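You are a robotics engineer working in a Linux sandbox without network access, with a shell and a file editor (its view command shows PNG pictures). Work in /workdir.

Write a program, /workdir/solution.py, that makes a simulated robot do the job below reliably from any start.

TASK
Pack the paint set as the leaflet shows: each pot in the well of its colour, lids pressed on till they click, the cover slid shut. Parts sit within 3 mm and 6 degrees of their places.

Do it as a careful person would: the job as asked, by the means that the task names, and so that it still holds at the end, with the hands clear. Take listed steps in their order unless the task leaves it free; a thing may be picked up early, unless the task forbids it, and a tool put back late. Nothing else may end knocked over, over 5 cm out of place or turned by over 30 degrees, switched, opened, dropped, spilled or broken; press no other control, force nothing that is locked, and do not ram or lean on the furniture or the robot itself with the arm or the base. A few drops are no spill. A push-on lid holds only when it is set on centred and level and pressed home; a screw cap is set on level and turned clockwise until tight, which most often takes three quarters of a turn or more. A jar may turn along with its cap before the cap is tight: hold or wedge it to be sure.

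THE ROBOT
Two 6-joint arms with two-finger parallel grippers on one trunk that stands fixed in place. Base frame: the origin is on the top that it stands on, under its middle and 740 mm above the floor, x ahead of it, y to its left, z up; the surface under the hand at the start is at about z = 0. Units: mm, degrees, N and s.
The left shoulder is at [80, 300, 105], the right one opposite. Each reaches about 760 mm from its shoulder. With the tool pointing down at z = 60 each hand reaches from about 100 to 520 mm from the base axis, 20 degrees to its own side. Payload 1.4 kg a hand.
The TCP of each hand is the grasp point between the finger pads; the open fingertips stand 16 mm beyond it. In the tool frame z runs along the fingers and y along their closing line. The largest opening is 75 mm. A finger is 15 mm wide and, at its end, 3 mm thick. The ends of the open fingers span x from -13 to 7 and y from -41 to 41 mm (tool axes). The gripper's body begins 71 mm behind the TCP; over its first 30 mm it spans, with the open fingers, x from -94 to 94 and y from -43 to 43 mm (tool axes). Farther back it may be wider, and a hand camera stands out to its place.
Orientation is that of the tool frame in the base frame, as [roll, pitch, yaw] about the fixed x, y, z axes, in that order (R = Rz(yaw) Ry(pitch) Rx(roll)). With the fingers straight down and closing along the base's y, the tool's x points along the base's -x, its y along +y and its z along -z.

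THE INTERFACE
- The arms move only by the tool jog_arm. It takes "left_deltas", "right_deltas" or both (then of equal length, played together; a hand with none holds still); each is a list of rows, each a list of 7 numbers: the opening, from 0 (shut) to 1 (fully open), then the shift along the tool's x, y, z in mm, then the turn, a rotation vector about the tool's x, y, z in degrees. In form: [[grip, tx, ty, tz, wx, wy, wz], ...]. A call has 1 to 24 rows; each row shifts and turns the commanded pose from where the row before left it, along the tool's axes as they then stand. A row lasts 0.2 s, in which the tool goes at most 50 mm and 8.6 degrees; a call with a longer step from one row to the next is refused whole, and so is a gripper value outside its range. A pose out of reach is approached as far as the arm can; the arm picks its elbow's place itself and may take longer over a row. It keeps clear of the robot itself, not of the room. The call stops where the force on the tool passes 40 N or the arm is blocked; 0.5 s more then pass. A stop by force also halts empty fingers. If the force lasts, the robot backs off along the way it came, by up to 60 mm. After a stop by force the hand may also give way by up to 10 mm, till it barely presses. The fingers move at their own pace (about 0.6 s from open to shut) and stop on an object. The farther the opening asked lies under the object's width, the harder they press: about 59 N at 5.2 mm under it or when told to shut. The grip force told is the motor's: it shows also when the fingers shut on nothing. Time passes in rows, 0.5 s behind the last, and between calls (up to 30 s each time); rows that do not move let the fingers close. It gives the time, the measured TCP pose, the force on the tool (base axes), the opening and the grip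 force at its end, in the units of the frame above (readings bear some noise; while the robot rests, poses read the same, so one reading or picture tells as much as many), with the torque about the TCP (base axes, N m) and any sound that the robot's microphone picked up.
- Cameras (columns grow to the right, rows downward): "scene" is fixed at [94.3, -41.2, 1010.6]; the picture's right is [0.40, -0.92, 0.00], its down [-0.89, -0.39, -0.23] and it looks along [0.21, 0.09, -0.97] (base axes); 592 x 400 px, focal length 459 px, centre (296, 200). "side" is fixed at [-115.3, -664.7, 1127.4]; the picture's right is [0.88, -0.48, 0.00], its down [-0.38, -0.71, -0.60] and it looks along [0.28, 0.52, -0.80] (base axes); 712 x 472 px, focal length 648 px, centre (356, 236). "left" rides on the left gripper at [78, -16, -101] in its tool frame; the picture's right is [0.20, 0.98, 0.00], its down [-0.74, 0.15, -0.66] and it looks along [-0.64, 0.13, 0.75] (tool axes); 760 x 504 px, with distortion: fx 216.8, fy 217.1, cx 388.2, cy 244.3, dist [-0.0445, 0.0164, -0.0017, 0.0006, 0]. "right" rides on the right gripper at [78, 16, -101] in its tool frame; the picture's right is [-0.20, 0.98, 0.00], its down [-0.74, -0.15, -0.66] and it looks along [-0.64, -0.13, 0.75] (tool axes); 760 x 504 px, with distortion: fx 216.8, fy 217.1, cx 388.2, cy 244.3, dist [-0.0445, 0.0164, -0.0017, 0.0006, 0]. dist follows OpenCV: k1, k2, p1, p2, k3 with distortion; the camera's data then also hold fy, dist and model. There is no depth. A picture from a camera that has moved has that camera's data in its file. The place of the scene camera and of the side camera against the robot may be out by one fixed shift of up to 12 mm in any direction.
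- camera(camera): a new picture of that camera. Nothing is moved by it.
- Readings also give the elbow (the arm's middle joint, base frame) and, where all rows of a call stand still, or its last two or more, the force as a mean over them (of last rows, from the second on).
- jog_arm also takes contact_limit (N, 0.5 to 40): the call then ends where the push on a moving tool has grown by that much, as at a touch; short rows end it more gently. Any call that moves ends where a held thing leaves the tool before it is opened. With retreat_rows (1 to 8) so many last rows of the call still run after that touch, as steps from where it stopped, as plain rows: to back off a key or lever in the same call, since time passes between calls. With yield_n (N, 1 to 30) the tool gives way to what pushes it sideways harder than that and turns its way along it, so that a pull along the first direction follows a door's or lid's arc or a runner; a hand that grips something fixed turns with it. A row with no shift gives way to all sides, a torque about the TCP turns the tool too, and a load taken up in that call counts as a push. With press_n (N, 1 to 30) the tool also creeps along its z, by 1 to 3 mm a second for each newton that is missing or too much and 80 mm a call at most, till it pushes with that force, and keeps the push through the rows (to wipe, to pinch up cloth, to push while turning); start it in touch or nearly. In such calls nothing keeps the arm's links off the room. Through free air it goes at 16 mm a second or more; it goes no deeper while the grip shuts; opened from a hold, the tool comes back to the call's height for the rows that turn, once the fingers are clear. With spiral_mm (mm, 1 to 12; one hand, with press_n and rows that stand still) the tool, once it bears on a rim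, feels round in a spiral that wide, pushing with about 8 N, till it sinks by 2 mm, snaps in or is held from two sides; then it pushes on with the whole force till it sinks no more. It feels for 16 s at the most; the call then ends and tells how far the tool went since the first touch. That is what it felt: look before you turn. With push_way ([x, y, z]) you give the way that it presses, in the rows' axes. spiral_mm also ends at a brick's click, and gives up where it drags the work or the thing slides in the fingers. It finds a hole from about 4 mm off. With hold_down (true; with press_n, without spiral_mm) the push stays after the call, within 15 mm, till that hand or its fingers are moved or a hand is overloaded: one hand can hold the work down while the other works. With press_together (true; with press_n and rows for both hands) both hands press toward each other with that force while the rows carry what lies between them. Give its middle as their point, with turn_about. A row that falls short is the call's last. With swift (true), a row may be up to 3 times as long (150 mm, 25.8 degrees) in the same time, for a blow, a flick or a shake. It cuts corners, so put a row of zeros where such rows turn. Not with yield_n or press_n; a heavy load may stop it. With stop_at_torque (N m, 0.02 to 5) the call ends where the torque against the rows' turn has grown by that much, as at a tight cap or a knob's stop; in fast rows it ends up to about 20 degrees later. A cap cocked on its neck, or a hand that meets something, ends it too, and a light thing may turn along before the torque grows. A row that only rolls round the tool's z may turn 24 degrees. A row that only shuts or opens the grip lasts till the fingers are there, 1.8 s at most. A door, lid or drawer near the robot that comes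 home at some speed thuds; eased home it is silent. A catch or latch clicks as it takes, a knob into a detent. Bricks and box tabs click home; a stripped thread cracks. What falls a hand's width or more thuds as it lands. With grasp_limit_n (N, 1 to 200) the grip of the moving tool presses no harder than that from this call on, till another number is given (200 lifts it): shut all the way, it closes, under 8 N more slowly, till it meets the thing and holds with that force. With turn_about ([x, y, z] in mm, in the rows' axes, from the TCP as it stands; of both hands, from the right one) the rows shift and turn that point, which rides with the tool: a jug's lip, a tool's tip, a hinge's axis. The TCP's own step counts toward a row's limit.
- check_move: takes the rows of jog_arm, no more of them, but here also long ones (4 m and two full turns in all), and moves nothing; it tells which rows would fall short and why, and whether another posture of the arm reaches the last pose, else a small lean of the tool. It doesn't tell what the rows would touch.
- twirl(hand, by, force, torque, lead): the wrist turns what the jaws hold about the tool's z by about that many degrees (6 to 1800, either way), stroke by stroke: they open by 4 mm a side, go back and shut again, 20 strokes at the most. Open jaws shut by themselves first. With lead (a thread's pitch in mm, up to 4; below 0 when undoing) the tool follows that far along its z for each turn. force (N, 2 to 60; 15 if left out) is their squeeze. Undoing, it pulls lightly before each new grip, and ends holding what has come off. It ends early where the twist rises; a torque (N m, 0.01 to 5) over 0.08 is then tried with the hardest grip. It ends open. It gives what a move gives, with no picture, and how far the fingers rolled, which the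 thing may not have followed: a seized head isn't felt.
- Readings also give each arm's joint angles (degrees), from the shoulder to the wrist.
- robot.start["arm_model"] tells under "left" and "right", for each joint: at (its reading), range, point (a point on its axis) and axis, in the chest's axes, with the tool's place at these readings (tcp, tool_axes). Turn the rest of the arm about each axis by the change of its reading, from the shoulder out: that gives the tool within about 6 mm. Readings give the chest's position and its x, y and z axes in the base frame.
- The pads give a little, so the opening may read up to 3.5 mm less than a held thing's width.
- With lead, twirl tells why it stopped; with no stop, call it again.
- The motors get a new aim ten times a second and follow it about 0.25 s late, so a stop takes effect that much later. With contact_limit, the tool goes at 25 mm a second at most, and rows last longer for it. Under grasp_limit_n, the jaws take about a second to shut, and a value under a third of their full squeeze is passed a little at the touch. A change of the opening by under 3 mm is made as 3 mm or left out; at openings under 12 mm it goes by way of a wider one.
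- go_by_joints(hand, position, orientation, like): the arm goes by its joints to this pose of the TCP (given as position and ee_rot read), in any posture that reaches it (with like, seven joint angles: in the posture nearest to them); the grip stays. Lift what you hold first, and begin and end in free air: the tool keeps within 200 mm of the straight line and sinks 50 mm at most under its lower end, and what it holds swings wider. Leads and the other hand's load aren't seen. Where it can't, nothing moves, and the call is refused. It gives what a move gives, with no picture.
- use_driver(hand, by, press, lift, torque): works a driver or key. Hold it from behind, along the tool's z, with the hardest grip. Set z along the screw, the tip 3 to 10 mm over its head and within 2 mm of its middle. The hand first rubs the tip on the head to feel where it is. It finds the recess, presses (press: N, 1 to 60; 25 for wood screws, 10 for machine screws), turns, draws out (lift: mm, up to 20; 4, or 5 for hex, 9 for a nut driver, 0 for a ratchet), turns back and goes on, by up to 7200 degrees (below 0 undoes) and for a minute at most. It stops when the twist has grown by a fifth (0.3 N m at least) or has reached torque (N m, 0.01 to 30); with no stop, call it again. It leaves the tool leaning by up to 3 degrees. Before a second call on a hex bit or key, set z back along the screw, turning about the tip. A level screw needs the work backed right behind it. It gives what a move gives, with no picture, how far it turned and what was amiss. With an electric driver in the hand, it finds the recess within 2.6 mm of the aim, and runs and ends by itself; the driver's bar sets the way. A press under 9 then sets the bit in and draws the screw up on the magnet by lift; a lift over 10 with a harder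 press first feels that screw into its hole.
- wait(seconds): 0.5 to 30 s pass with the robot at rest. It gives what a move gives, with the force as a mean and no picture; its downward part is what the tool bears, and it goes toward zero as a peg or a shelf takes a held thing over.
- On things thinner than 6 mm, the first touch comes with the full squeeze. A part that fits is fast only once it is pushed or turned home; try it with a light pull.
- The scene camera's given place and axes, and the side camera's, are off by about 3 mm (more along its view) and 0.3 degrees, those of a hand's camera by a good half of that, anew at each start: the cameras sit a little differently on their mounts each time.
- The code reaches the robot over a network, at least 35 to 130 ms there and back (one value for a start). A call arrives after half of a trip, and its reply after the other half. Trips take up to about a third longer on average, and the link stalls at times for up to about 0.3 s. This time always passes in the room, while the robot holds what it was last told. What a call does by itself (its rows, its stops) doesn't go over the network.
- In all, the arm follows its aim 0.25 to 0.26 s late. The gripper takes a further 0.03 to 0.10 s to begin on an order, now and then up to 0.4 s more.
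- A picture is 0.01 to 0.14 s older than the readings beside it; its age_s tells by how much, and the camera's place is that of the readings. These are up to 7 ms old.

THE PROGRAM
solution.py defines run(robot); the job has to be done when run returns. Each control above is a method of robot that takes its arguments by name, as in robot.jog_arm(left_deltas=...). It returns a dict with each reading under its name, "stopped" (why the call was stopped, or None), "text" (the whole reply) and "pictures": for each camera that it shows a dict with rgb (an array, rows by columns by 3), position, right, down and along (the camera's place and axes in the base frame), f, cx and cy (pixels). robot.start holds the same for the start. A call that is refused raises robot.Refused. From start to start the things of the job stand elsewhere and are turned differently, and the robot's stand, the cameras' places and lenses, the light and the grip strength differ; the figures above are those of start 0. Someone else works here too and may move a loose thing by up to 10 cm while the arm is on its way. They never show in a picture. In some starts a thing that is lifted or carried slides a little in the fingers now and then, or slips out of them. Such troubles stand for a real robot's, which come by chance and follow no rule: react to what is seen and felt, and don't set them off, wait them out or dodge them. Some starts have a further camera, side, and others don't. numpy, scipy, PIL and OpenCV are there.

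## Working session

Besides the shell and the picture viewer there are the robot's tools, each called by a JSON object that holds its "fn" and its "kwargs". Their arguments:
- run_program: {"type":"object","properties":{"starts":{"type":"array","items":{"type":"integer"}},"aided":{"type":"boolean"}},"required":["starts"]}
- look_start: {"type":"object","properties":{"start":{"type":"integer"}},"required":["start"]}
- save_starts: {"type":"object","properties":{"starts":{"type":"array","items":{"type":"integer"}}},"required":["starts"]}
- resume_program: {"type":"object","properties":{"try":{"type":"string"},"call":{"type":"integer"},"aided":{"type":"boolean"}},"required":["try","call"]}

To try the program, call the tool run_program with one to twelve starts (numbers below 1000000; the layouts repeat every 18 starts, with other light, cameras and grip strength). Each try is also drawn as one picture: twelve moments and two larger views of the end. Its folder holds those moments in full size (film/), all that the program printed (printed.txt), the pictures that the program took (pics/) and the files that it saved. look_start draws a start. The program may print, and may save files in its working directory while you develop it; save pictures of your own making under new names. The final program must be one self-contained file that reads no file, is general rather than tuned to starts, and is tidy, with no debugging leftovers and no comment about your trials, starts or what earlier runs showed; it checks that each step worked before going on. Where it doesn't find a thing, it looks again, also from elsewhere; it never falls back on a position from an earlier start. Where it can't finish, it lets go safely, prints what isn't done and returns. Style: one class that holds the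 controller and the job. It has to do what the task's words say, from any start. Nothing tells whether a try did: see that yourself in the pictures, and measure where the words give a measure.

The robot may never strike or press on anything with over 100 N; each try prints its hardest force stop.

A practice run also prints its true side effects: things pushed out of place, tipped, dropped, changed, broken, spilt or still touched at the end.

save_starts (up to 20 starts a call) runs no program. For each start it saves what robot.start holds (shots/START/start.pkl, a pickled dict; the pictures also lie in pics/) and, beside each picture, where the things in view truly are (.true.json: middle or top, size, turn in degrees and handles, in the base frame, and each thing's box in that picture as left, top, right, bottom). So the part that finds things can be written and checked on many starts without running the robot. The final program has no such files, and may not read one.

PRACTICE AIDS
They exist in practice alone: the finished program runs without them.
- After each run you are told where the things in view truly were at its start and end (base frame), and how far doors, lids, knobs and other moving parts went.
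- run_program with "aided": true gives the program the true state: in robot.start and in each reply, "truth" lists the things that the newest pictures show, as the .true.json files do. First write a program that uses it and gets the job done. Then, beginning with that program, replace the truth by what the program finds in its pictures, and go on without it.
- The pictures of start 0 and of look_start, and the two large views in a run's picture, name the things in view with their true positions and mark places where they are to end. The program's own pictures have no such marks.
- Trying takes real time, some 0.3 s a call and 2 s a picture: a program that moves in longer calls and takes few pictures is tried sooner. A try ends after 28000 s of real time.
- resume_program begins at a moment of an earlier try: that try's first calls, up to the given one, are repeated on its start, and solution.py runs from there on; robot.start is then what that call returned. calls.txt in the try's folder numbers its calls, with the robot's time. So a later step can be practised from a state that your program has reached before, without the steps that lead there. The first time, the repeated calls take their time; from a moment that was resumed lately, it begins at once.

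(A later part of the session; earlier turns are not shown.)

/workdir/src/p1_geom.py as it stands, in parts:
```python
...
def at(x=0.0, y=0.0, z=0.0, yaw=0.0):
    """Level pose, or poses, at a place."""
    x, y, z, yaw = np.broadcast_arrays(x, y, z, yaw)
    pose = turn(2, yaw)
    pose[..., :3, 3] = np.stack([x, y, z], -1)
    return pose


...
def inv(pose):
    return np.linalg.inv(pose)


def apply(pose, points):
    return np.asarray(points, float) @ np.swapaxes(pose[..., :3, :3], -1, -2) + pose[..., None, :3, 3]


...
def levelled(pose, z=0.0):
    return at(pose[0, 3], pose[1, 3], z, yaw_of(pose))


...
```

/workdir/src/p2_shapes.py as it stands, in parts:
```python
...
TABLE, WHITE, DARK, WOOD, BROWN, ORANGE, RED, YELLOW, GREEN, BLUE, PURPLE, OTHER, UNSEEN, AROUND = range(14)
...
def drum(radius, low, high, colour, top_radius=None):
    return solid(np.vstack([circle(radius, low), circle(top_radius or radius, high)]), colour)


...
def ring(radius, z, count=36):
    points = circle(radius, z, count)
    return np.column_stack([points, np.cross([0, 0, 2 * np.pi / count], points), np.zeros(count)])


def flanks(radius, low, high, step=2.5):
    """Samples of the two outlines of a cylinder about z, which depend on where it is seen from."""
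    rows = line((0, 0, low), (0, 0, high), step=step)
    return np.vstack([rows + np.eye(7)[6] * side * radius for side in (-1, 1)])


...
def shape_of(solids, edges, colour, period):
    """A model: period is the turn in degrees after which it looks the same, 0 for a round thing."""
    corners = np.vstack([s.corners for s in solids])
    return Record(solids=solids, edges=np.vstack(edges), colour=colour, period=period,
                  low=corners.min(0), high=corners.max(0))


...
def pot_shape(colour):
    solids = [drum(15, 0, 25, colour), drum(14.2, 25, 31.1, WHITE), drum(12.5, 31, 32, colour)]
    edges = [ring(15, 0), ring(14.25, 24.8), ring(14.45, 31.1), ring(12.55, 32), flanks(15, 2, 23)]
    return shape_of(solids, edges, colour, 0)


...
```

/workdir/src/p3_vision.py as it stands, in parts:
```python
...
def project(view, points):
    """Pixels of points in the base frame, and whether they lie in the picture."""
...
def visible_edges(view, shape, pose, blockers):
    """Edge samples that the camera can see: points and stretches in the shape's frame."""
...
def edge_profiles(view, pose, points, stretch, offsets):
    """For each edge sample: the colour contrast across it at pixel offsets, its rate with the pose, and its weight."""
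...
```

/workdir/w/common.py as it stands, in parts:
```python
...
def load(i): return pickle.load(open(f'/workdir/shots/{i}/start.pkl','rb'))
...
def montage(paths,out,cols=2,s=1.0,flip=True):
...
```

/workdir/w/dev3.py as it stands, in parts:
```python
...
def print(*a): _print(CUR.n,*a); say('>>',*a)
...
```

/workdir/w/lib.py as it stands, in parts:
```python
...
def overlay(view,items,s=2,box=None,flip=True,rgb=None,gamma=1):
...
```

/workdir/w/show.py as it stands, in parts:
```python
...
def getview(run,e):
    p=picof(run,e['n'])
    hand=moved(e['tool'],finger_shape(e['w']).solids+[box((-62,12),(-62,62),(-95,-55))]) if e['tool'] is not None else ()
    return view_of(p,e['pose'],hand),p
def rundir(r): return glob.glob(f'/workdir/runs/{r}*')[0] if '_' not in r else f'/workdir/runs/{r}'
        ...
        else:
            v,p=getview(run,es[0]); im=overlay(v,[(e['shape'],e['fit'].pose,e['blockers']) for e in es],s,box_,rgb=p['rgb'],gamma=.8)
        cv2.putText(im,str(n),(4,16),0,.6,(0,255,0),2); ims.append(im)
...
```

```bash
cd /workdir/w; python show.py 023_start36 135,137,157,161,165,168 2.2 "(250,60,530,320)"; for s in 39 43 45; do echo == $s; sed -n '/# mark red pot/,/# mark brush/p' ../runs/023_start$s/dev.txt | grep -v locate | cut -c1-150; done
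```

```text
== 39
147 # mark red pot
147 == red pot left lean 18 hold 0 val 0.91 from [ 215 -143    0    0] goal None case [360  25   0 -61]
149   spot red pot OK 127 0.83 [-0.2 -5.2 -1.6 -0.1 -0.5 -0. ] z -1.6
151   spot red pot OK 126 0.86 [ 0.4 -0.  -0.1  0.5  0.4 -0. ] z -1.7
155   load 85 0.27 [ 0.9  0.9  4.9  0.1 -0.3  0. ] slid 84 w 28.8
157   watch [-2.2 -2.9 63.2  0.5  0.8 -0.1] case 514 0.9 2.2 | load 79 0.94 [-0.6  0.   0.2 -0.1  0.3 -0. ] slid 3 w 28.8 trim [-1.  -2.   1.3]
159   watch [-1.  -0.2 12.2  0.1  0.3  0.1] case 306 0.9 0.5 | load 49 0.9 [-0.1 -0.   0.3  0.  -0.1  0. ] slid 0 w 28.8 trim [-0.7 -2.2  1.3]
160   push [-1.7 -0.8  4.5 -0.1  0.7  0. ] F [1.7, -1.9, 8.2]
161   wiggle (4, 4, 0) [ 1.6  0.3 -0.3  0.  -0.6 -0.2] F [5.2, -4.3, 0.2]
162   watch [ 2.4  0.6 -0.9 -0.2 -0.4 -0.3] case 242 0.87 0.9 | load 27 0.56 [ 0.  -0.1  0.2  0.   0.  -0. ] slid 5 w 28.8 trim [-0.7 -2.2  1.3]
165 # mark yellow pot
165 == yellow pot right lean 24 hold 0 val 0.56 from [ 562 -219    0    0] goal None case [360  26   0 -60]
175   spot case OK 828 0.85 [  4.4 -23.4 -19.2  -3.5   2.2  -0.8] z -19.2
177   spot case OK 900 0.95 [ 2.1 -1.3 -9.8 -4.   1.6 -0.6] z -9.8
179   spot case OK 1010 0.91 [ 0.7  1.6 -5.3 -3.8  1.1 -0.2] z -5.3
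181   spot case OK 971 0.91 [-5.9 -1.6 -7.8 -3.9  2.1  0.8] z -7.8
183   spot case OK 951 0.92 [ 6.   6.5 -3.9 -2.9  1.3 -1.2] z -3.9
185   spot case OK 913 0.94 [-1.7 -2.  -7.  -3.1  1.8  0.7] z -7.0
187   spot case OK 680 0.92 [ 1.7 -1.2 -5.3 -3.5  1.4 -0.2] z -5.3
187 calibrated right [ 0.  -0.8  0.1 -2.4 -2.2  2.6] [  77.9   17.5 -103. ] 7
187 == yellow pot right lean 24 hold 0 val 0.62 from [ 562 -219    0    0] goal None case [364  18   0 -60]
189   spot yellow pot OK 126 0.64 [-6.3 -8.2 -3.  -0.7 -1.4 -0. ] z -3.0
191   spot yellow pot OK 126 0.69 [-1.   0.2 -2.1  0.9  2.3  0. ] z -5.1
195   load 87 0.84 [ 1.9 -0.8 -0.8 -0.6 -0.4 -0.1] slid 7 w 28.7
197   watch [-2.7  3.3 61.3  0.6  0.8  0.4] case 725 0.95 1.3 | load 88 0.74 [ 1.4 -0.6 -0.7 -0.4  0.  -0.1] slid 6 w 28.7 trim [0.2 0.7 3.6]
199   watch [-0.8  1.8 15.4  0.5  0.  -0.2] case 689 0.92 1.2 | load 76 0.78 [ 0.5 -0.2 -0.2 -0.3 -0.2 -0. ] slid 6 w 28.7 trim [0.3 1.  2.5]
200   push [-1.2  1.3  5.3  0.3  0.4  0.1] F [3.9, 2.7, 6.9]
201   wiggle (4, 4, 0) [ 1.1 -0.6  0.1  0.  -0.3 -0.2] F [1.6, 1.3, -0.8]
202   watch [-0.3 -0.1  0.3  0.2 -0.3 -0.3] case 716 0.89 0.6 | load 60 0.7 [-0.5  0.   0.3 -0.3 -0.3 -0. ] slid 6 w 28.6 trim [0.3 1.  2.5]
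205 # mark green pot
205 == green pot left lean 18 hold 0 val 0.82 from [211 -69   0   0] goal None case [364  18  -2 -60]
211   spot green pot OK 127 0.83 [ 1.5 -3.  -1.8 -0.8 -0.4 -0. ] z -1.8
213   spot green pot OK 126 0.86 [-0.3 -1.3  0.8 -0.3  0.1  0. ] z -1.0
217   load 86 0.22 [ 2.6  0.6  4.2  0.3 -0.6  0. ] slid 99 w 28.8
219   spot case OK 801 0.85 [-9.6  0.6  0.7  0.   0.4 -0.5] z -0.7
219   watch [ 7.3 -1.  62.9  0.4  0.3  0.6] case 801 0.85 10.3 | load 80 0.83 [-0.9  0.6  0.5  0.5  0.4  0.1] slid 2 w 28.8 trim [-0.9 -2.2  0.6]
221   watch [-2.1 -0.8  9.7 -0.5 -0.1 -0.2] case 745 0.79 0.5 | load 60 0.83 [-0.8  0.1  1.   0.2 -0.4  0. ] slid 5 w 28.8 trim [-0.3 -2.7  1.7]
222   push [-1.2 -1.   4.3 -0.2  0.3  0.1] F [2.2, -1.7, 6.1]
223   wiggle (4, 4, 0) [ 2.2  0.4 -0.4 -0.2 -0.4 -0.1] F [2.1, -2.4, -1.1]
224   watch [ 2.2  0.5 -1.2 -0.4 -0.1 -0.1] case 699 0.77 0.1 | load 59 0.8 [-0.8  0.2  0.6  0.1 -0.   0. ] slid 2 w 28.8 trim [-0.3 -2.7  1.7]
227 # mark blue pot
227 == blue pot left lean 18 hold 0 val 0.87 from [101 -62   0   0] goal None case [360  27   0 -60]
229   spot blue pot OK 127 0.86 [ 2.5 -0.7 -1.1  0.6 -0.1 -0. ] z -1.1
231   spot blue pot OK 126 0.9 [-0.4 -0.7  1.4 -0.1 -0.3  0. ] z 0.4
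235   load 79 0.85 [ 0.1  0.7  1.5 -0.  -0.1  0. ] slid 3 w 28.7
237   watch [-0.2 -0.7 64.1  0.5  0.4 -0.3] case 699 0.85 1.1 | load 79 0.84 [-0.4  0.6  1.8 -0.2 -0.   0. ] slid 8 w 28.7 trim [-1.1 -2.7  0.9]
239   watch [-2.6  0.6 14.1  0.1 -0.2  0.4] case 674 0.81 0.5 | load 64 0.8 [-2.   0.7  3.4  0.2 -0.5  0. ] slid 15 w 28.7 trim [-1.  -2.9  0.7]
240   push [-1.9 -0.4  5.7  0.1  0.2 -0.1] F [4.4, -5.8, 7.8]
241   wiggle (4, 4, 0) [ 1.2  0.9  0.4 -0.1 -0.7 -0.1] F [0.4, -2.2, 0.6]
242   watch [ 0.7  0.8  0.1 -0.3 -0.7 -0.1] case 643 0.79 0.3 | load 56 0.9 [-0.3 -0.2  0.3 -0.1 -0.1 -0. ] slid 0 w 28.7 trim [-1.  -2.9  0.7]
245 # mark brush
== 43
109 # mark red pot
109 == red pot right lean 18 hold 0 val 0.91 from [ 404 -625    0    0] goal None case [ 277 -382   -1  -87]
111   spot red pot OK 126 0.81 [-0.5 -0.9 -5.1 -0.6 -0.5 -0. ] z -5.1
113   spot red pot OK 126 0.9 [ 0.3  1.2 -1.3 -0.1  0.5  0. ] z -6.4
117   load 77 0.9 [ 0.1 -0.5 -0.3  0.3 -0.  -0. ] slid 0 w 28.8
119   watch [-0.4 -4.4 61.6 -0.8  0.1  0.2] case 473 0.9 2.3 | load 77 0.87 [-0.8 -0.8  0.1  0.1  0.2 -0. ] slid 3 w 28.8 trim [ 1.6 -1.1  2.7]
121   watch [ 1.  -1.3 13.4 -0.7 -0.3  0. ] case 279 0.92 0.8 | load 52 0.92 [-0.2 -0.7 -0.1  0.2  0.  -0. ] slid -1 w 28.8 trim [ 2.2 -0.9  2.3]
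122   push [ 0.5 -0.4  4.  -0.6  0.1 -0. ] F [0.7, 0.3, 10.5]
123   wiggle (4, 4, 0) [-0.1  2.9  3.7  0.1 -0.1  0.3] F [-3.3, -0.6, 4.4]
124   watch [-0.3  3.6  4.5  0.2 -0.2  0.7] case 213 0.95 1.3 | load 26 0.85 [ 0.1 -0.1  0.   0.1 -0.   0. ] slid 4 w 28.8 trim [ 2.2 -0.9  2.3]
126   watch [-1.5  0.1 11.5 -0.5  0.1  0.2] case 244 0.9 0.7 | load 46 0.89 [-0.1 -0.8 -0.1  0.1 -0.  -0. ] slid -0 w 28.8 trim [ 1.9 -1.2  1.8]
127   push [ 0.2  0.6  3.  -0.4  0.1  0.2] F [1.5, -0.3, 10.3]
128   wiggle (4, 4, 0) [0.6 4.5 3.1 0.9 0.1 0.3] F [-1.9, -0.1, 4.9]
129   watch [0.9 5.  4.9 1.  0.  0.4] case 210 0.95 0.1 | load 29 0.88 [ 0.2 -0.4  0.4  0.1  0.  -0. ] slid -0 w 28.8 trim [ 1.9 -1.2  1.8]
131   watch [ 1.2 -0.2 10.3 -0.3 -0.  -0.1] case 253 0.93 1.1 | load 49 0.9 [-0.2 -0.8  0.1  0.1 -0.1 -0. ] slid -0 w 28.8 trim [ 1.7 -0.7  1.9]
132   push [ 1.4 -1.3 -1.9 -0.6 -0.2  0.1] F [-0.6, -0.4, 3.8]
133   watch [ 2.4 -0.7 -1.5 -0.8 -0.2 -0. ] case 197 0.96 1.0 | load 24 0.5 [-0.2 -0.3 -0.2 -0.   0.  -0. ] slid 1 w 28.8 trim [ 1.7 -0.7  1.9]
136 # mark yellow pot
136 == yellow pot right lean 12 hold 0 val 0.96 from [ 458 -426    0    0] goal None case [ 278 -381    0  -87]
138   spot yellow pot OK 126 0.75 [-1.9  0.4 -2.6  0.3 -0.7 -0. ] z -2.6
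140   spot yellow pot OK 126 0.85 [ 0.1  0.9 -1.6  0.1  0.2 -0. ] z -4.2
144   load 83 0.91 [ 1.1 -0.3  0.2 -0.2  0.1 -0. ] slid 3 w 28.7
146   watch [-1.5 -1.6 62.6 -0.6 -0.2 -0.2] case 761 0.86 1.2 | load 81 0.84 [-0.1 -0.2  1.9 -0.3 -0.4 -0. ] slid 11 w 28.7 trim [ 1.6 -0.7  2.2]
148   watch [ 0.1  1.6 10.4 -0.3  0.9  0.2] case 592 0.83 2.1 | load 68 0.76 [0.5 0.2 0.8 0.4 0.1 0. ] slid 1 w 28.7 trim [ 1.5 -0.4  2.6]
149   push [-0.1 -0.  -0.  -0.5  0.1 -0.2] F [3.2, -2.0, 5.3]
150   watch [ 1.1 -0.9 -0.7 -0.8  0.4 -0.5] case 558 0.87 1.4 | load 61 0.76 [ 0.7 -0.3  0.4 -0.   0.3 -0. ] slid -0 w 28.7 trim [ 1.5 -0.4  2.6]
153 # mark green pot
153 == green pot right lean 12 hold 0 val 0.91 from [ 180 -464    0    0] goal None case [ 278 -381    0  -87]
155   spot green pot OK 126 0.94 [ 2.3 -4.7 -1.3 -1.  -0.4 -0. ] z -1.3
157   spot green pot OK 126 0.84 [ 0.2  1.9  0.3  0.8 -0.1 -0. ] z -1.1
161   load 80 0.88 [ 0.8 -0.6  0.6 -0.5 -0.1 -0. ] slid 2 w 28.9
163   watch [-2.2 -5.2 59.8 -0.8  0.9 -0.2] case 866 0.81 0.8 | load 79 0.89 [ 0.1 -0.4  0.9 -0.3  0.3 -0. ] slid 3 w 28.8 trim [ 2.5 -1.4  2.4]
165   watch [ 1.4  1.  11.4 -0.7  0.  -0.3] case 776 0.76 1.3 | load 68 0.96 [ 0.2 -0.3  0.9 -0.1  0.1 -0. ] slid 0 w 28.8 trim [ 2.4 -1.   2.6]
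166   push [ 0.4  1.   3.3 -0.   0.1  0.1] F [1.8, -1.1, 7.5]
167   wiggle (4, 4, 0) [ 1.6  3.6  3.1  0.4 -0.4  0.3] F [-7.2, 1.8, 1.0]
168   watch [ 1.2  4.3  4.   0.7 -0.7  0.3] case 770 0.77 0.5 | load 59 0.83 [ 0.   0.   1.3  0.2 -0.1  0. ] slid 2 w 28.8 trim [ 2.4 -1.   2.6]
170   watch [-1.5  1.4 12.7 -0.5  0.6  0.4] case 796 0.77 0.4 | load 66 0.91 [-0.1 -0.3  1.1 -0.1  0.2 -0. ] slid 2 w 28.8 trim [ 1.6 -1.4  1.8]
171   push [ 1.3  1.9  2.7 -0.5  0.2 -0.2] F [2.3, -0.2, 8.0]
172   wiggle (4, 4, 0) [ 1.9  3.1  2.8  0.6 -0.2  0.1] F [-2.7, -1.0, 3.1]
173   watch [ 2.4  3.7  3.9  1.2 -0.5  0. ] case 760 0.78 0.5 | load 59 0.76 [ 0.3  0.   1.1  0.3 -0.2  0. ] slid 7 w 28.8 trim [ 1.6 -1.4  1.8]
175   watch [ 0.1 -1.6 12.  -0.7  0.4 -0.2] case 778 0.8 0.6 | load 66 0.89 [-0.2 -0.4  1.3 -0.1  0.2 -0. ] slid 5 w 28.8 trim [ 1.9 -1.2  1.4]
176   push [ 1.4 -0.2 -2.6 -0.6  0.2  0. ] F [-0.3, -0.8, 5.8]
177   watch [ 2.1  0.1 -1.4 -0.6 -0.5  0. ] case 734 0.79 0.6 | load 56 0.68 [-0.1 -0.3  1.7 -0.2 -0.3 -0. ] slid 9 w 28.8 trim [ 1.9 -1.2  1.4]
180 # mark blue pot
180 == blue pot right lean 18 hold 0 val 0.91 from [ 283 -550    0    0] goal None case [ 277 -381   -1  -87]
182   spot blue pot OK 126 0.87 [ 2.8 -1.  -3.2 -0.3 -0.3 -0. ] z -3.2
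184   spot blue pot OK 126 0.9 [-0.6  0.1 -0.2 -0.6  0.2  0. ] z -3.4
188   load 82 0.93 [ 0.7 -0.7  1.4 -0.  -0.3 -0. ] slid 4 w 28.7
190   watch [-0.7 -0.9 62.3  0.2  0.9  0.3] case 747 0.8 0.7 | load 83 0.97 [-0.3 -0.3  2.   0.3  0.   0. ] slid 6 w 28.7 trim [ 1.1 -1.3  2.1]
192   watch [-2.3  0.5 16.1 -0.3 -1.4 -0.3] case 761 0.77 0.6 | load 70 0.73 [-2.8  0.3  5.1  0.5 -1.9  0. ] slid 19 w 28.7 trim [ 1.3 -1.3  2. ]
193   push [-1.3 -0.2  5.9 -0.2  0.3  0.5] F [1.8, 0.6, 11.2]
194   wiggle (4, 4, 0) [ 0.5  0.5  1.2 -0.3 -0.1 -0.1] F [-4.6, 1.6, 2.0]
195   watch [ 0.4  0.6  1.2 -0.1  0.  -0.1] case 707 0.81 0.4 | load 55 0.86 [-0.  -0.2 -0.5  0.1  0.3  0. ] slid 1 w 28.7 trim [ 1.3 -1.3  2. ]
198 # mark brush
== 45
172 # mark red pot
172 == red pot left lean 12 hold 0 val 0.96 from [101 -34   0   0] goal None case [281 -66  -1 -89]
174   spot red pot OK 126 0.89 [-6.   7.4 -1.   0.1 -0.3 -0. ] z -1.0
176   spot red pot OK 126 0.87 [-0.3  0.9  0.7  0.2 -0.2 -0. ] z -0.3
180   load 85 0.89 [ 0.6  0.3  0.1 -0.4 -0.2 -0. ] slid 1 w 28.8
182   watch [ 0.3  1.5 61.1  0.5  0.1  0.1] case 561 0.93 0.5 | load 85 0.92 [-0.   0.6  0.4 -0.1  0.1  0. ] slid -1 w 28.6 trim [ 0.8 -0.3  1.1]
184   watch [-1.4  0.  11.  -0.1  0.4  0.3] case 299 0.89 1.1 | load 52 0.9 [ 0.4  0.5  0.1 -0.1  0.1  0. ] slid 1 w 28.6 trim [ 1.2 -0.8  1.3]
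185   push [-1.3 -0.4  3.2  0.   0.4  0.2] F [2.0, -3.0, 6.8]
186   wiggle (4, 4, 0) [ 0.8  0.4 -1.9 -0.1 -0.3  0.1] F [-3.9, 2.9, -1.8]
187   watch [ 2.3  0.5 -1.4 -0.  -0.5 -0.1] case 272 0.88 1.6 | load 29 0.79 [ 0.4  0.6  0.6  0.  -0.   0. ] slid 2 w 28.6 trim [ 1.2 -0.8  1.3]
190 # mark yellow pot
190 == yellow pot right lean 6 hold 0 val 0.88 from [ 316 -271    0    0] goal None case [280 -65  -1 -88]
195   spot yellow pot OK 126 0.81 [-5.2  2.3 -1.6 -0.9 -0.4 -0. ] z -1.6
197   spot yellow pot FAIL 126 0.1 [0.2 0.4 1.8 0.8 0.5 0. ] z 0.1
197 >> yellow pot: the yellow pot is not where it was
211 == yellow pot right lean 18 hold 0 val 0.82 from [ 386 -316    0    0] goal None case [275 -78   0 -88]
213   spot yellow pot OK 126 0.87 [ 1.6 -0.6 -2.4 -0.4 -0.8 -0. ] z -2.4
215   spot yellow pot OK 126 0.86 [ 0.7 -0.4 -0.9  0.2  0.6  0. ] z -3.3
219   load 83 0.9 [ 0.9 -0.8  0.1 -0.3  0.  -0. ] slid 1 w 28.6
221   watch [-3.4 -1.  60.5 -0.3  0.3  0.8] case 701 0.89 3.8 | load 83 0.75 [ 0.2 -0.7  0.5 -0.4  0.2 -0. ] slid 2 w 28.6 trim [0.8 1.1 0.8]
223   watch [-0.6 -0.6 11.3  0.4  0.4 -0.2] case 661 0.86 0.6 | load 65 0.86 [ 0.4 -1.1  0.5 -0.7  0.1 -0.1] slid 2 w 28.6 trim [0.7 1.4 1. ]
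224   push [-1.3  0.3  3.8  0.6  0.6 -0.1] F [1.1, -0.1, 7.9]
225   wiggle (4, 4, 0) [ 2.2 -1.9 -0.9 -0.1  0.1 -0.3] F [5.0, 3.1, 0.6]
226   watch [ 2.3 -0.5 -0.9  0.7 -0.1 -0.1] case 628 0.82 0.6 | load 59 0.79 [-0.  -0.1  0.9  0.1 -0.1  0. ] slid 6 w 28.6 trim [0.7 1.4 1. ]
229 # mark green pot
229 == green pot right lean 12 hold 0 val 0.96 from [ 388 -231    0    0] goal None case [275 -76   0 -90]
231   spot green pot OK 126 0.78 [-3.3 -1.4 -3.2 -0.4 -0.5  0. ] z -3.2
233   spot green pot OK 126 0.79 [ 0.7  0.7 -0.7 -0.1  0.4  0. ] z -3.9
237   load 86 0.95 [ 0.8 -0.8 -0.6 -0.  -0.2 -0. ] slid 2 w 28.6
239   watch [-2.2  2.1 62.   0.1  0.6 -0.3] case 737 0.88 1.1 | load 86 0.7 [-0.1 -0.7  0.1 -0.1  0.1 -0. ] slid 1 w 28.6 trim [0.1 0.4 0.5]
241   watch [-0.3  2.4 10.7  0.9  0.2  0. ] case 715 0.85 1.0 | load 73 0.73 [ 0.3 -0.2 -0.1  0.5 -0.   0. ] slid 2 w 28.6 trim [0.7 0.8 1. ]
242   push [ 0.1  1.4  3.5  0.7  0.6 -0.1] F [2.6, 2.9, 9.1]
243   wiggle (4, 4, 0) [ 1.4 -0.8 -1.3  0.1  0.1 -0.2] F [3.7, 3.9, 2.6]
244   watch [ 1.7 -1.  -1.  -0.5 -0.2 -0. ] case 666 0.83 1.2 | load 62 0.82 [-0.5 -0.7  0.8 -0.2 -0.3 -0. ] slid 3 w 28.6 trim [0.7 0.8 1. ]
247 # mark blue pot
247 == blue pot right lean 12 hold 0 val 0.97 from [143  34   0   0] goal None case [276 -77   0 -90]
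249   spot blue pot OK 126 0.81 [ 8.  -3.7 -3.  -0.2 -0.2 -0. ] z -3.0
251   spot blue pot OK 126 0.82 [-1.  -0.1  2.4  1.2 -0.5 -0. ] z -0.5
255   load 84 0.92 [ 0.9 -1.   0.4 -0.4 -0.1 -0. ] slid 0 w 28.6
257   watch [ 0.1  2.8 62.1 -0.1  0.2  0.2] case 677 0.81 0.9 | load 84 0.74 [-0.3 -0.8  1.5 -0.3  0.1 -0. ] slid 5 w 28.6 trim [ 0.7 -0.7  1.1]
259   watch [ 0.5  0.9 12.7  0.1  0.5  0.4] case 566 0.79 0.7 | load 67 0.85 [ 0.1 -1.1  1.  -0.7  0.1 -0.1] slid -1 w 28.6 trim [ 1.3 -0.8  1. ]
260   push [-1.   1.9  3.5  0.8  0.8 -0. ] F [0.4, 1.5, 8.6]
261   wiggle (4, 4, 0) [ 2.5  1.2 -1.   0.4 -0.3  0. ] F [5.0, 2.6, 1.2]
262   watch [ 2.4 -0.6 -1.2  1.  -0.9  0.4] case 434 0.77 2.8 | load 51 0.69 [ 0.3 -0.3  1.6 -0.1 -0.4 -0. ] slid 8 w 28.6 trim [ 1.3 -0.8  1. ]
265 # mark brush
```

View /workdir/w/m.png

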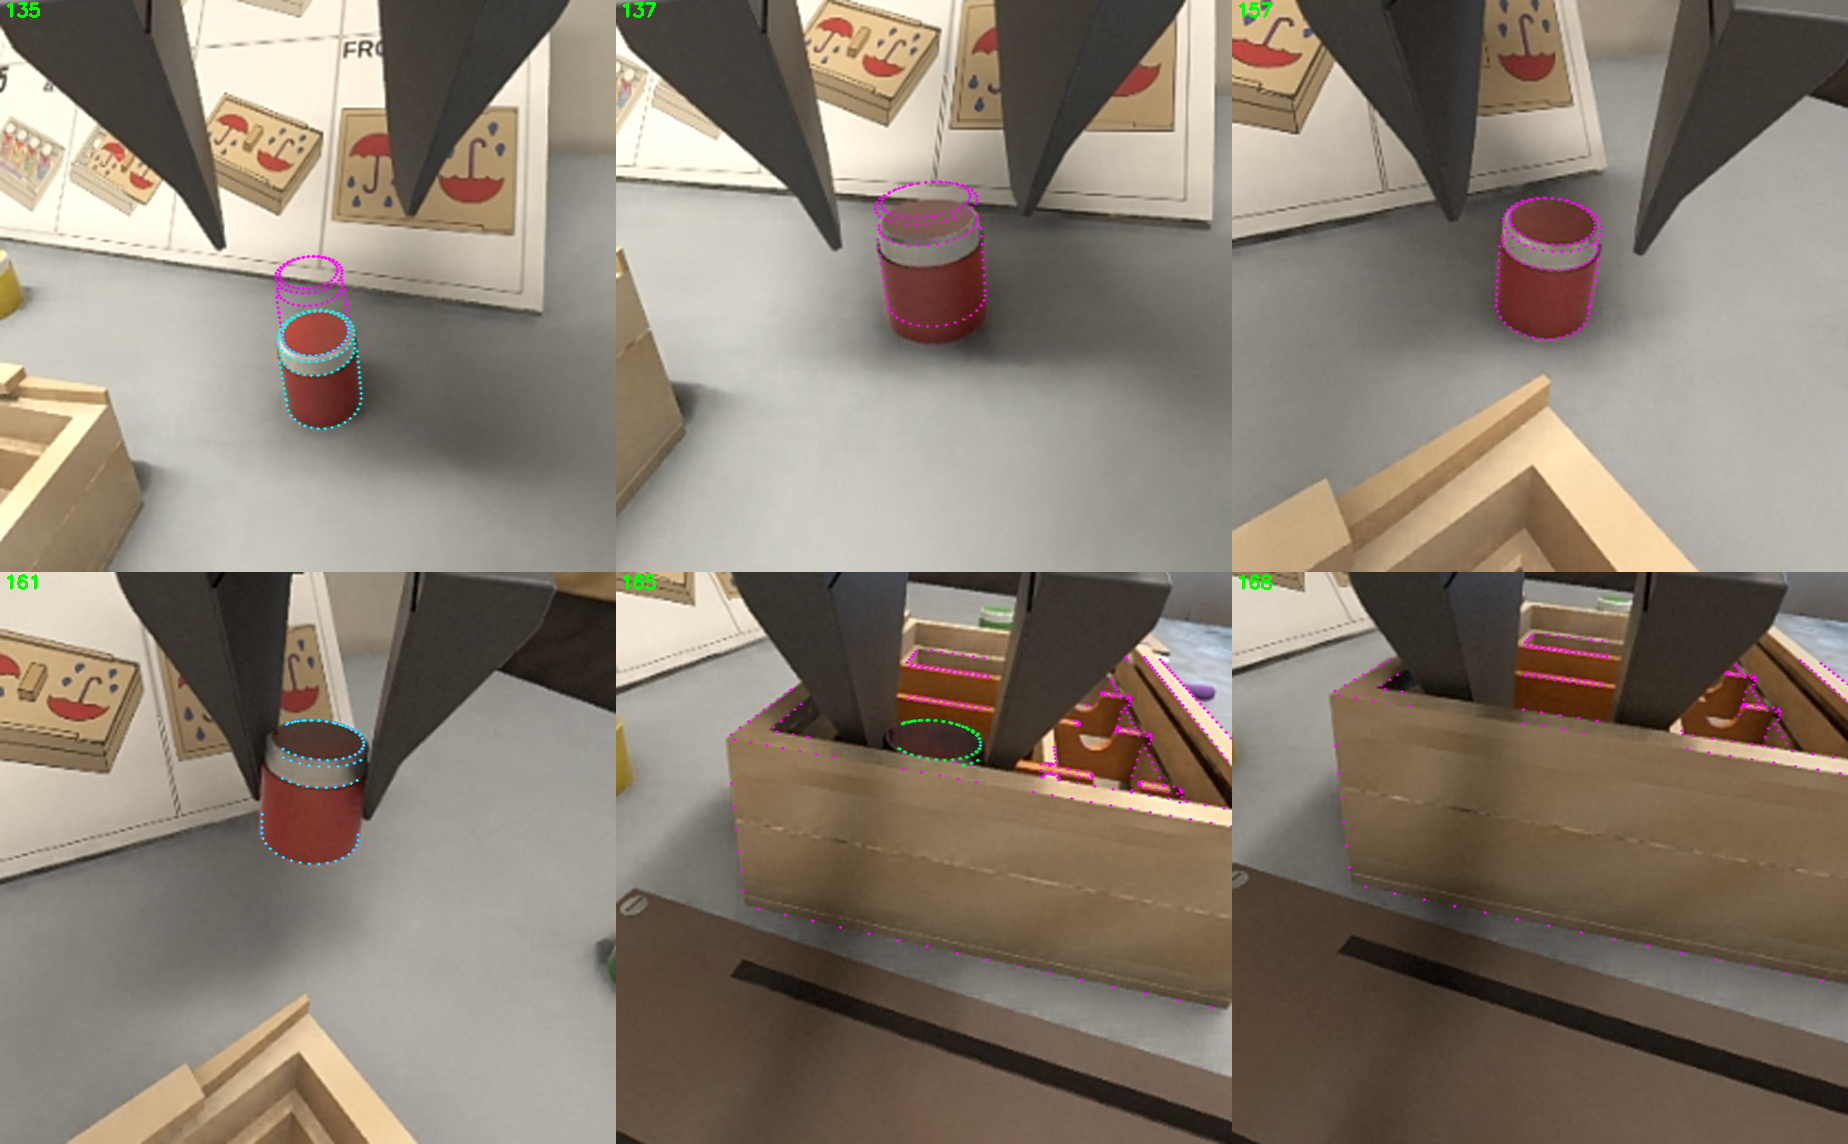

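```bash
cd /workdir/w; cat lib.py | head -60; cat > z1.py <<'E'
from show import *
ims=[]
for r,n in (('023_start45',176),('023_start45',233),('023_start43',184),('023_start39',213),('023_start45',215),('023_start43',113)):
    run=rundir(r); L=pickle.load(open(run+'/log.pkl','rb'))['log']; e=[e for e in L if e['n']==n][-1]
    v,p=getview(run,e); c=project(v,apply(e['fit'].pose,[[0,0,16]]))[0][0]
    c=np.array([760,504])-c if 0 else c
    x,y=c.round().astype(int)
    ims.append(overlay(v,[(e['shape'],e['fit'].pose,[])],7,(x-42,y-45,x+42,y+45),rgb=p['rgb'],gamma=.8))
montage(ims,'m.png',3,1,False)
E
python z1.py
```

```text
import glob
for _f in sorted(glob.glob('/workdir/src/p[0-3]*.py')): exec(compile(open(_f).read(),_f,'exec'))
from common import load,truth,save,pic,montage,crop,scatter,pickle
import time,sys
np.set_printoptions(suppress=True,linewidth=200,precision=2)
PAL=np.array([(128,128,128),(255,255,255),(0,0,0),(220,180,130),(90,55,30),(255,120,0),(230,0,0),(255,240,0),(0,200,0),(0,60,255),(170,0,220),(0,220,220),(60,0,60)],np.uint8)
def overlay(view,items,s=2,box=None,flip=True,rgb=None,gamma=1):
    im=np.clip(view.rgb if rgb is None else rgb,0,255); im=(255*(im/255.)**gamma).astype(np.uint8); P=[]
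    for it in items:
        pts,_=visible_edges(view,it[0],it[1],it[2] if len(it)>2 else ()); P.append(project(view,apply(it[1],pts))[0])
    if box is None: box=(0,0,*view.size)
    elif np.isscalar(box):
        c=np.clip((np.vstack(P).min(0)+np.vstack(P).max(0))/2 if len(np.vstack(P)) else view.size/2,box/2,view.size-box/2).astype(int); box=(c[0]-box//2,c[1]-box//2,c[0]+box//2,c[1]+box//2)
    im=cv2.resize(im[box[1]:box[3],box[0]:box[2]],None,fx=s,fy=s,interpolation=cv2.INTER_CUBIC)
    for u,col in zip(P,[(255,0,255),(0,255,255),(0,255,0),(255,0,0)]*9):
        for a in u-box[:2]: cv2.circle(im,tuple((((a+.5)*s-.5)*16).round().astype(int)),14,col,-1,cv2.LINE_AA,4)
    return np.ascontiguousarray(im[::-1,::-1]) if flip else im
def tpose(t): return at(t['centre'][0],t['centre'][1],t['foot_top_z'][0],t['yaw'])
import os
if os.path.exists('/workdir/w/m.png'): os.remove('/workdir/w/m.png')
def labels_at(v,p): return colours_at(v,p)[0]
```

View /workdir/w/m.png

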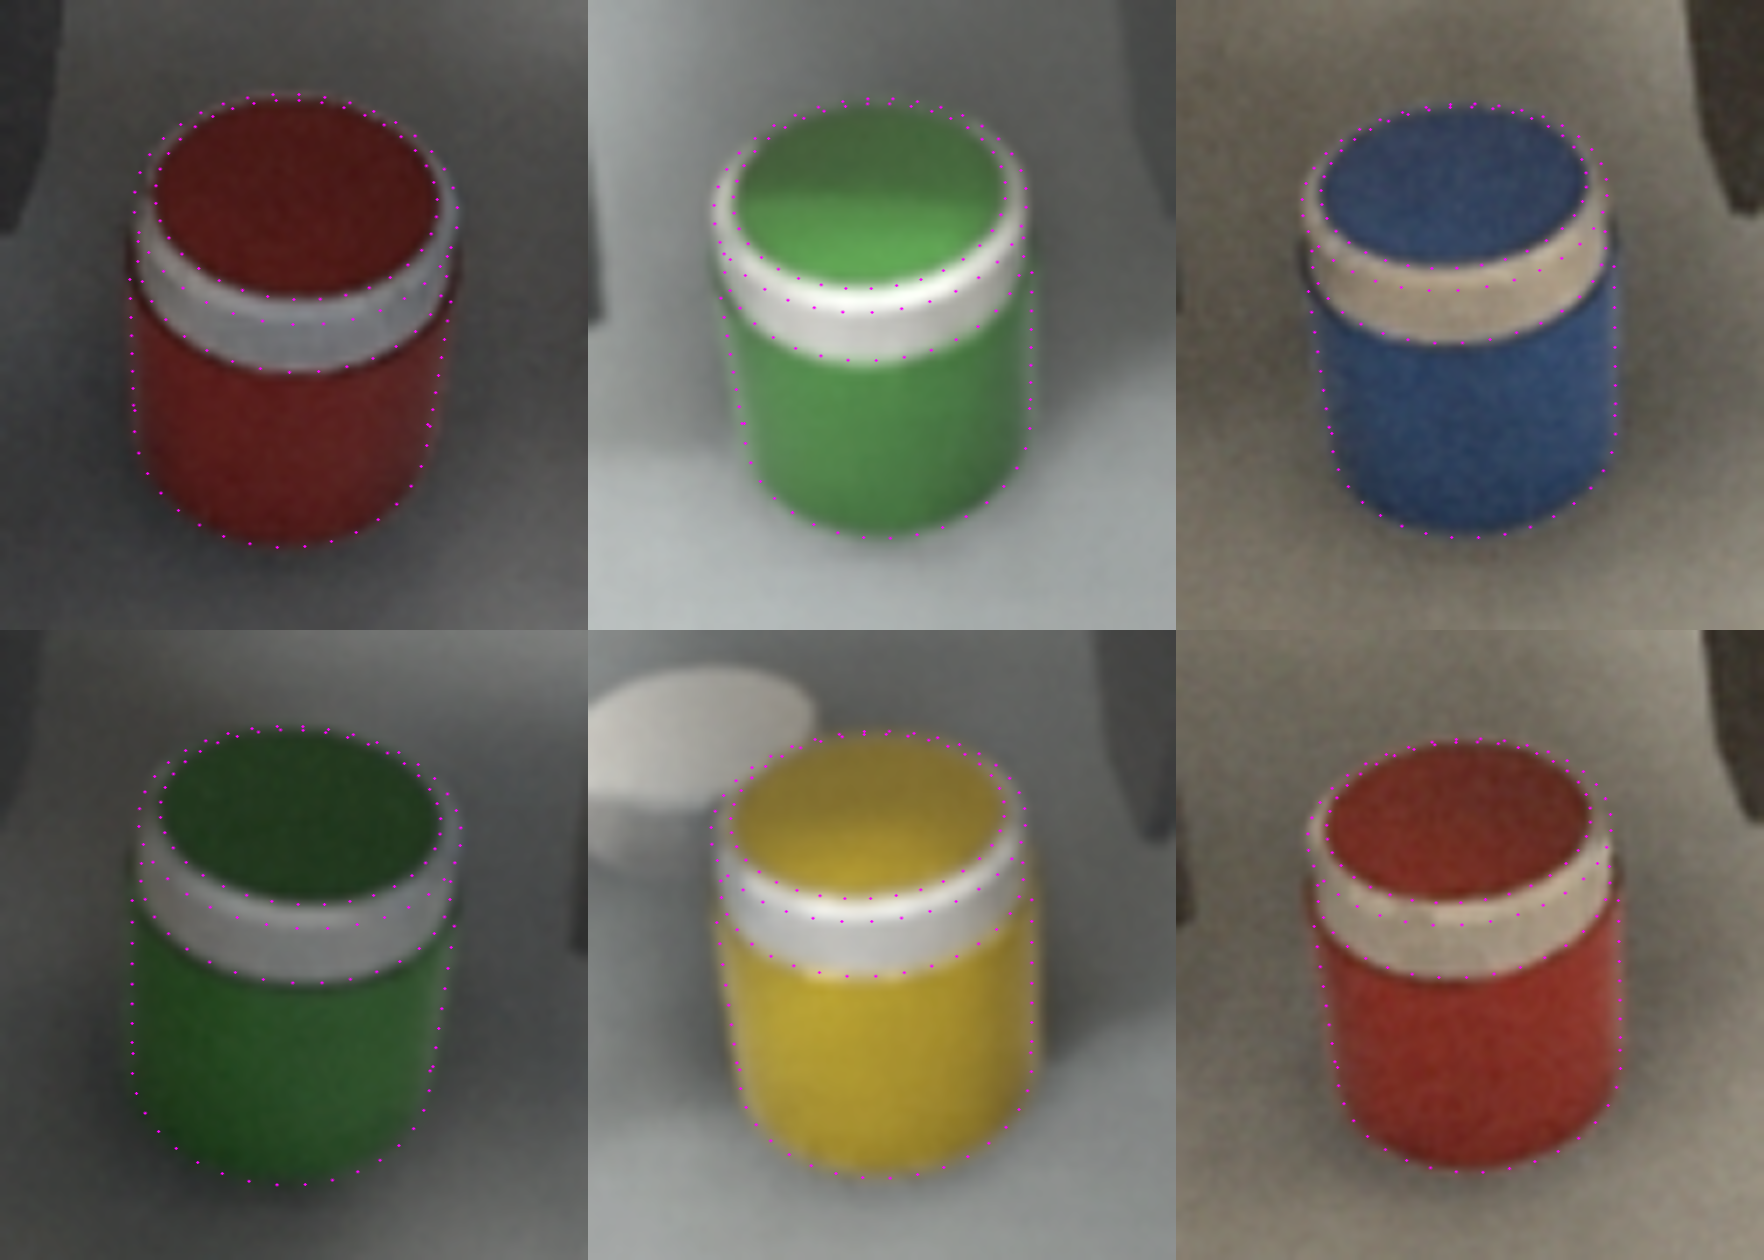

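```bash
cd /workdir/w; cat > z2.py <<'E'
from show import *
D=[]
for r in ('023_start36','023_start39','023_start43','023_start45'):
    run=rundir(r); L=pickle.load(open(run+'/log.pkl','rb'))['log']; seen={}
    for e in L:
        if e['shape'].period==0 and e['shape'].colour!=WHITE and e['tool'] is not None and e['w']>45 and e['fit'].share>.6:
            if e['n'] not in seen or e['fit'].score>seen[e['n']]['fit'].score: seen[e['n']]=e
    for n,e in seen.items():
        v,p=getview(run,e); D.append((r,n,v,e))
print(len(D))
def model(q,colour):
    r0,z0,rf,r1,z1,r3,z3=q
    s=pot_shape(colour); return [shape_of(s.solids,[g],colour,0) for g in (ring(r0,z0),flanks(rf,3,22),ring(r1,z1),ring(r3,z3))]
q=np.array([15,0,15,14.25,24.8,12.55,32.])
poses=[levelled(e['fit'].pose,e['fit'].pose[2,3]) for *_,e in D]
base=pot_shape(RED)
off=np.arange(-5,6)/2
for it in range(4):
    rows=[];rhs=[];W=[];G=[]
    for i,((r,n,v,e),pose) in enumerate(zip(D,poses)):
        eye=apply(inv(pose),[v.eye])[0]
        for g,sh in enumerate(model(q,RED)):
            sh.solids=[drum(14.3,.8,24.3,RED),drum(13.3,24,30,RED)]
            pts,st=visible_edges(v,sh,pose,e['blockers'])
            if g in(0,2):
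                k=(pts[:,:2]@eye[:2])/np.linalg.norm(eye[:2])>2; pts,st=pts[k],st[k]
            if len(pts)<3: continue
            c,rates,w=edge_profiles(v,pose,pts,st,off)
            l,m,rr=c[:,:-2],c[:,1:-1],c[:,2:]; pk=(m>=l)&(m>rr)&(m>4)
            ix=np.arange(len(pts)),(pk*np.minimum(m,25)*np.exp(-off[1:-1]**2/4)).argmax(1)
            a,b,cc=l[ix],m[ix],rr[ix]; miss=off[1:-1][ix[1]]+np.clip(.25*(a-cc)/np.minimum(a-2*b+cc,-1e-6),-.5,.5)
            rad=pts[:,:2]/np.linalg.norm(pts[:,:2],axis=1,keepdims=True)
            J=np.zeros((len(pts),7+3*len(D))); dr=(rates[:,:2]*rad).sum(1)
            col={0:(0,1),1:(2,None),2:(3,4),3:(5,6)}[g]; J[:,col[0]]=dr
            if col[1]: J[:,col[1]]=rates[:,2]
            J[:,7+3*i:10+3*i]=rates[:,:3]
            rows.append(J);rhs.append(miss);W.append(pk[ix]*b/(b+6)/(.09+.5*miss**2));G.append(np.full(len(pts),g))
    J,y,w,G=np.vstack(rows),np.concatenate(rhs),np.concatenate(W),np.concatenate(G)
    N=J.T@(w[:,None]*J)*.2; b=J.T@(w*y)*.2
    for i,p in enumerate(poses): k=9+3*i; N[k,k]+=1/4; b[k]-=p[2,3]/4
    N[1,1]+=4; b[1]-=4*(q[1]-.3); N[6,6]+=4; b[6]-=4*(q[6]-31.7)
    d=np.linalg.solve(N,b); q=q+d[:7]; poses=[p@at(*d[7+3*i:10+3*i]) for i,p in enumerate(poses)]
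    print(q,[round(np.sqrt(np.average(y[G==g]**2,weights=w[G==g])),2) for g in range(4)],[round(w[G==g].mean(),1) for g in range(4)])
for (r,n,v,e),p in zip(D,poses): print(r,n,e['shape'].colour,round(e['fit'].pose[2,3],1),round(p[2,3],1),round(v.eye[2]))
E
python z2.py
```

```text
38
[14.62  0.37 14.7  13.89 24.27 12.28 31.45] [np.float64(0.24), np.float64(0.44), np.float64(0.37), np.float64(0.35)] [np.float64(6.1), np.float64(3.8), np.float64(5.5), np.float64(5.7)]
[14.58  0.44 14.69 13.86 24.25 12.26 31.43] [np.float64(0.21), np.float64(0.48), np.float64(0.26), np.float64(0.25)] [np.float64(6.5), np.float64(3.5), np.float64(7.1), np.float64(7.0)]
[14.58  0.47 14.69 13.85 24.24 12.25 31.41] [np.float64(0.21), np.float64(0.49), np.float64(0.23), np.float64(0.23)] [np.float64(6.4), np.float64(3.4), np.float64(7.5), np.float64(7.4)]
[14.58  0.49 14.7  13.84 24.24 12.25 31.4 ] [np.float64(0.22), np.float64(0.5), np.float64(0.22), np.float64(0.21)] [np.float64(6.4), np.float64(3.3), np.float64(7.7), np.float64(7.6)]
023_start36 135 6 -6.7 -3.9 144
023_start36 155 6 -5.7 -3.7 161
023_start36 157 6 -5.8 -3.3 100
023_start36 193 6 -2.6 0.4 192
023_start36 195 6 -2.0 1.5 136
023_start36 231 6 -2.5 0.7 183
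023_start36 233 6 -1.2 1.5 125
023_start36 254 7 -3.5 -0.4 184
023_start36 256 7 -5.0 -1.5 126
023_start36 272 8 -4.3 -1.5 163
023_start36 274 8 -3.3 -0.7 104
023_start36 295 9 -0.3 3.0 184
023_start36 297 9 1.2 4.3 126
023_start39 149 6 -1.6 -0.5 172
023_start39 151 6 -1.7 1.0 116
023_start39 189 7 -3.0 -1.9 161
023_start39 191 7 -5.1 -3.3 100
023_start39 211 8 -1.8 0.9 172
023_start39 213 8 -1.0 1.7 114
023_start39 229 9 -1.1 2.3 171
023_start39 231 9 0.4 3.2 116
023_start43 111 6 -5.1 -3.8 174
023_start43 113 6 -6.4 -3.8 112
023_start43 138 7 -2.6 0.9 185
023_start43 140 7 -4.2 -1.0 126
023_start43 155 8 -1.3 0.2 184
023_start43 157 8 -1.1 1.0 127
023_start43 182 9 -3.2 -1.4 171
023_start43 184 9 -3.4 -0.6 114
023_start45 174 6 -1.0 2.1 183
023_start45 176 6 -0.3 2.7 126
023_start45 195 7 -1.6 3.1 192
023_start45 213 7 -2.4 0.6 169
023_start45 215 7 -3.3 -0.5 111
023_start45 231 8 -3.2 -2.7 182
023_start45 233 8 -3.9 -1.2 122
023_start45 249 9 -3.0 0.2 181
023_start45 251 9 -0.5 2.8 122
```

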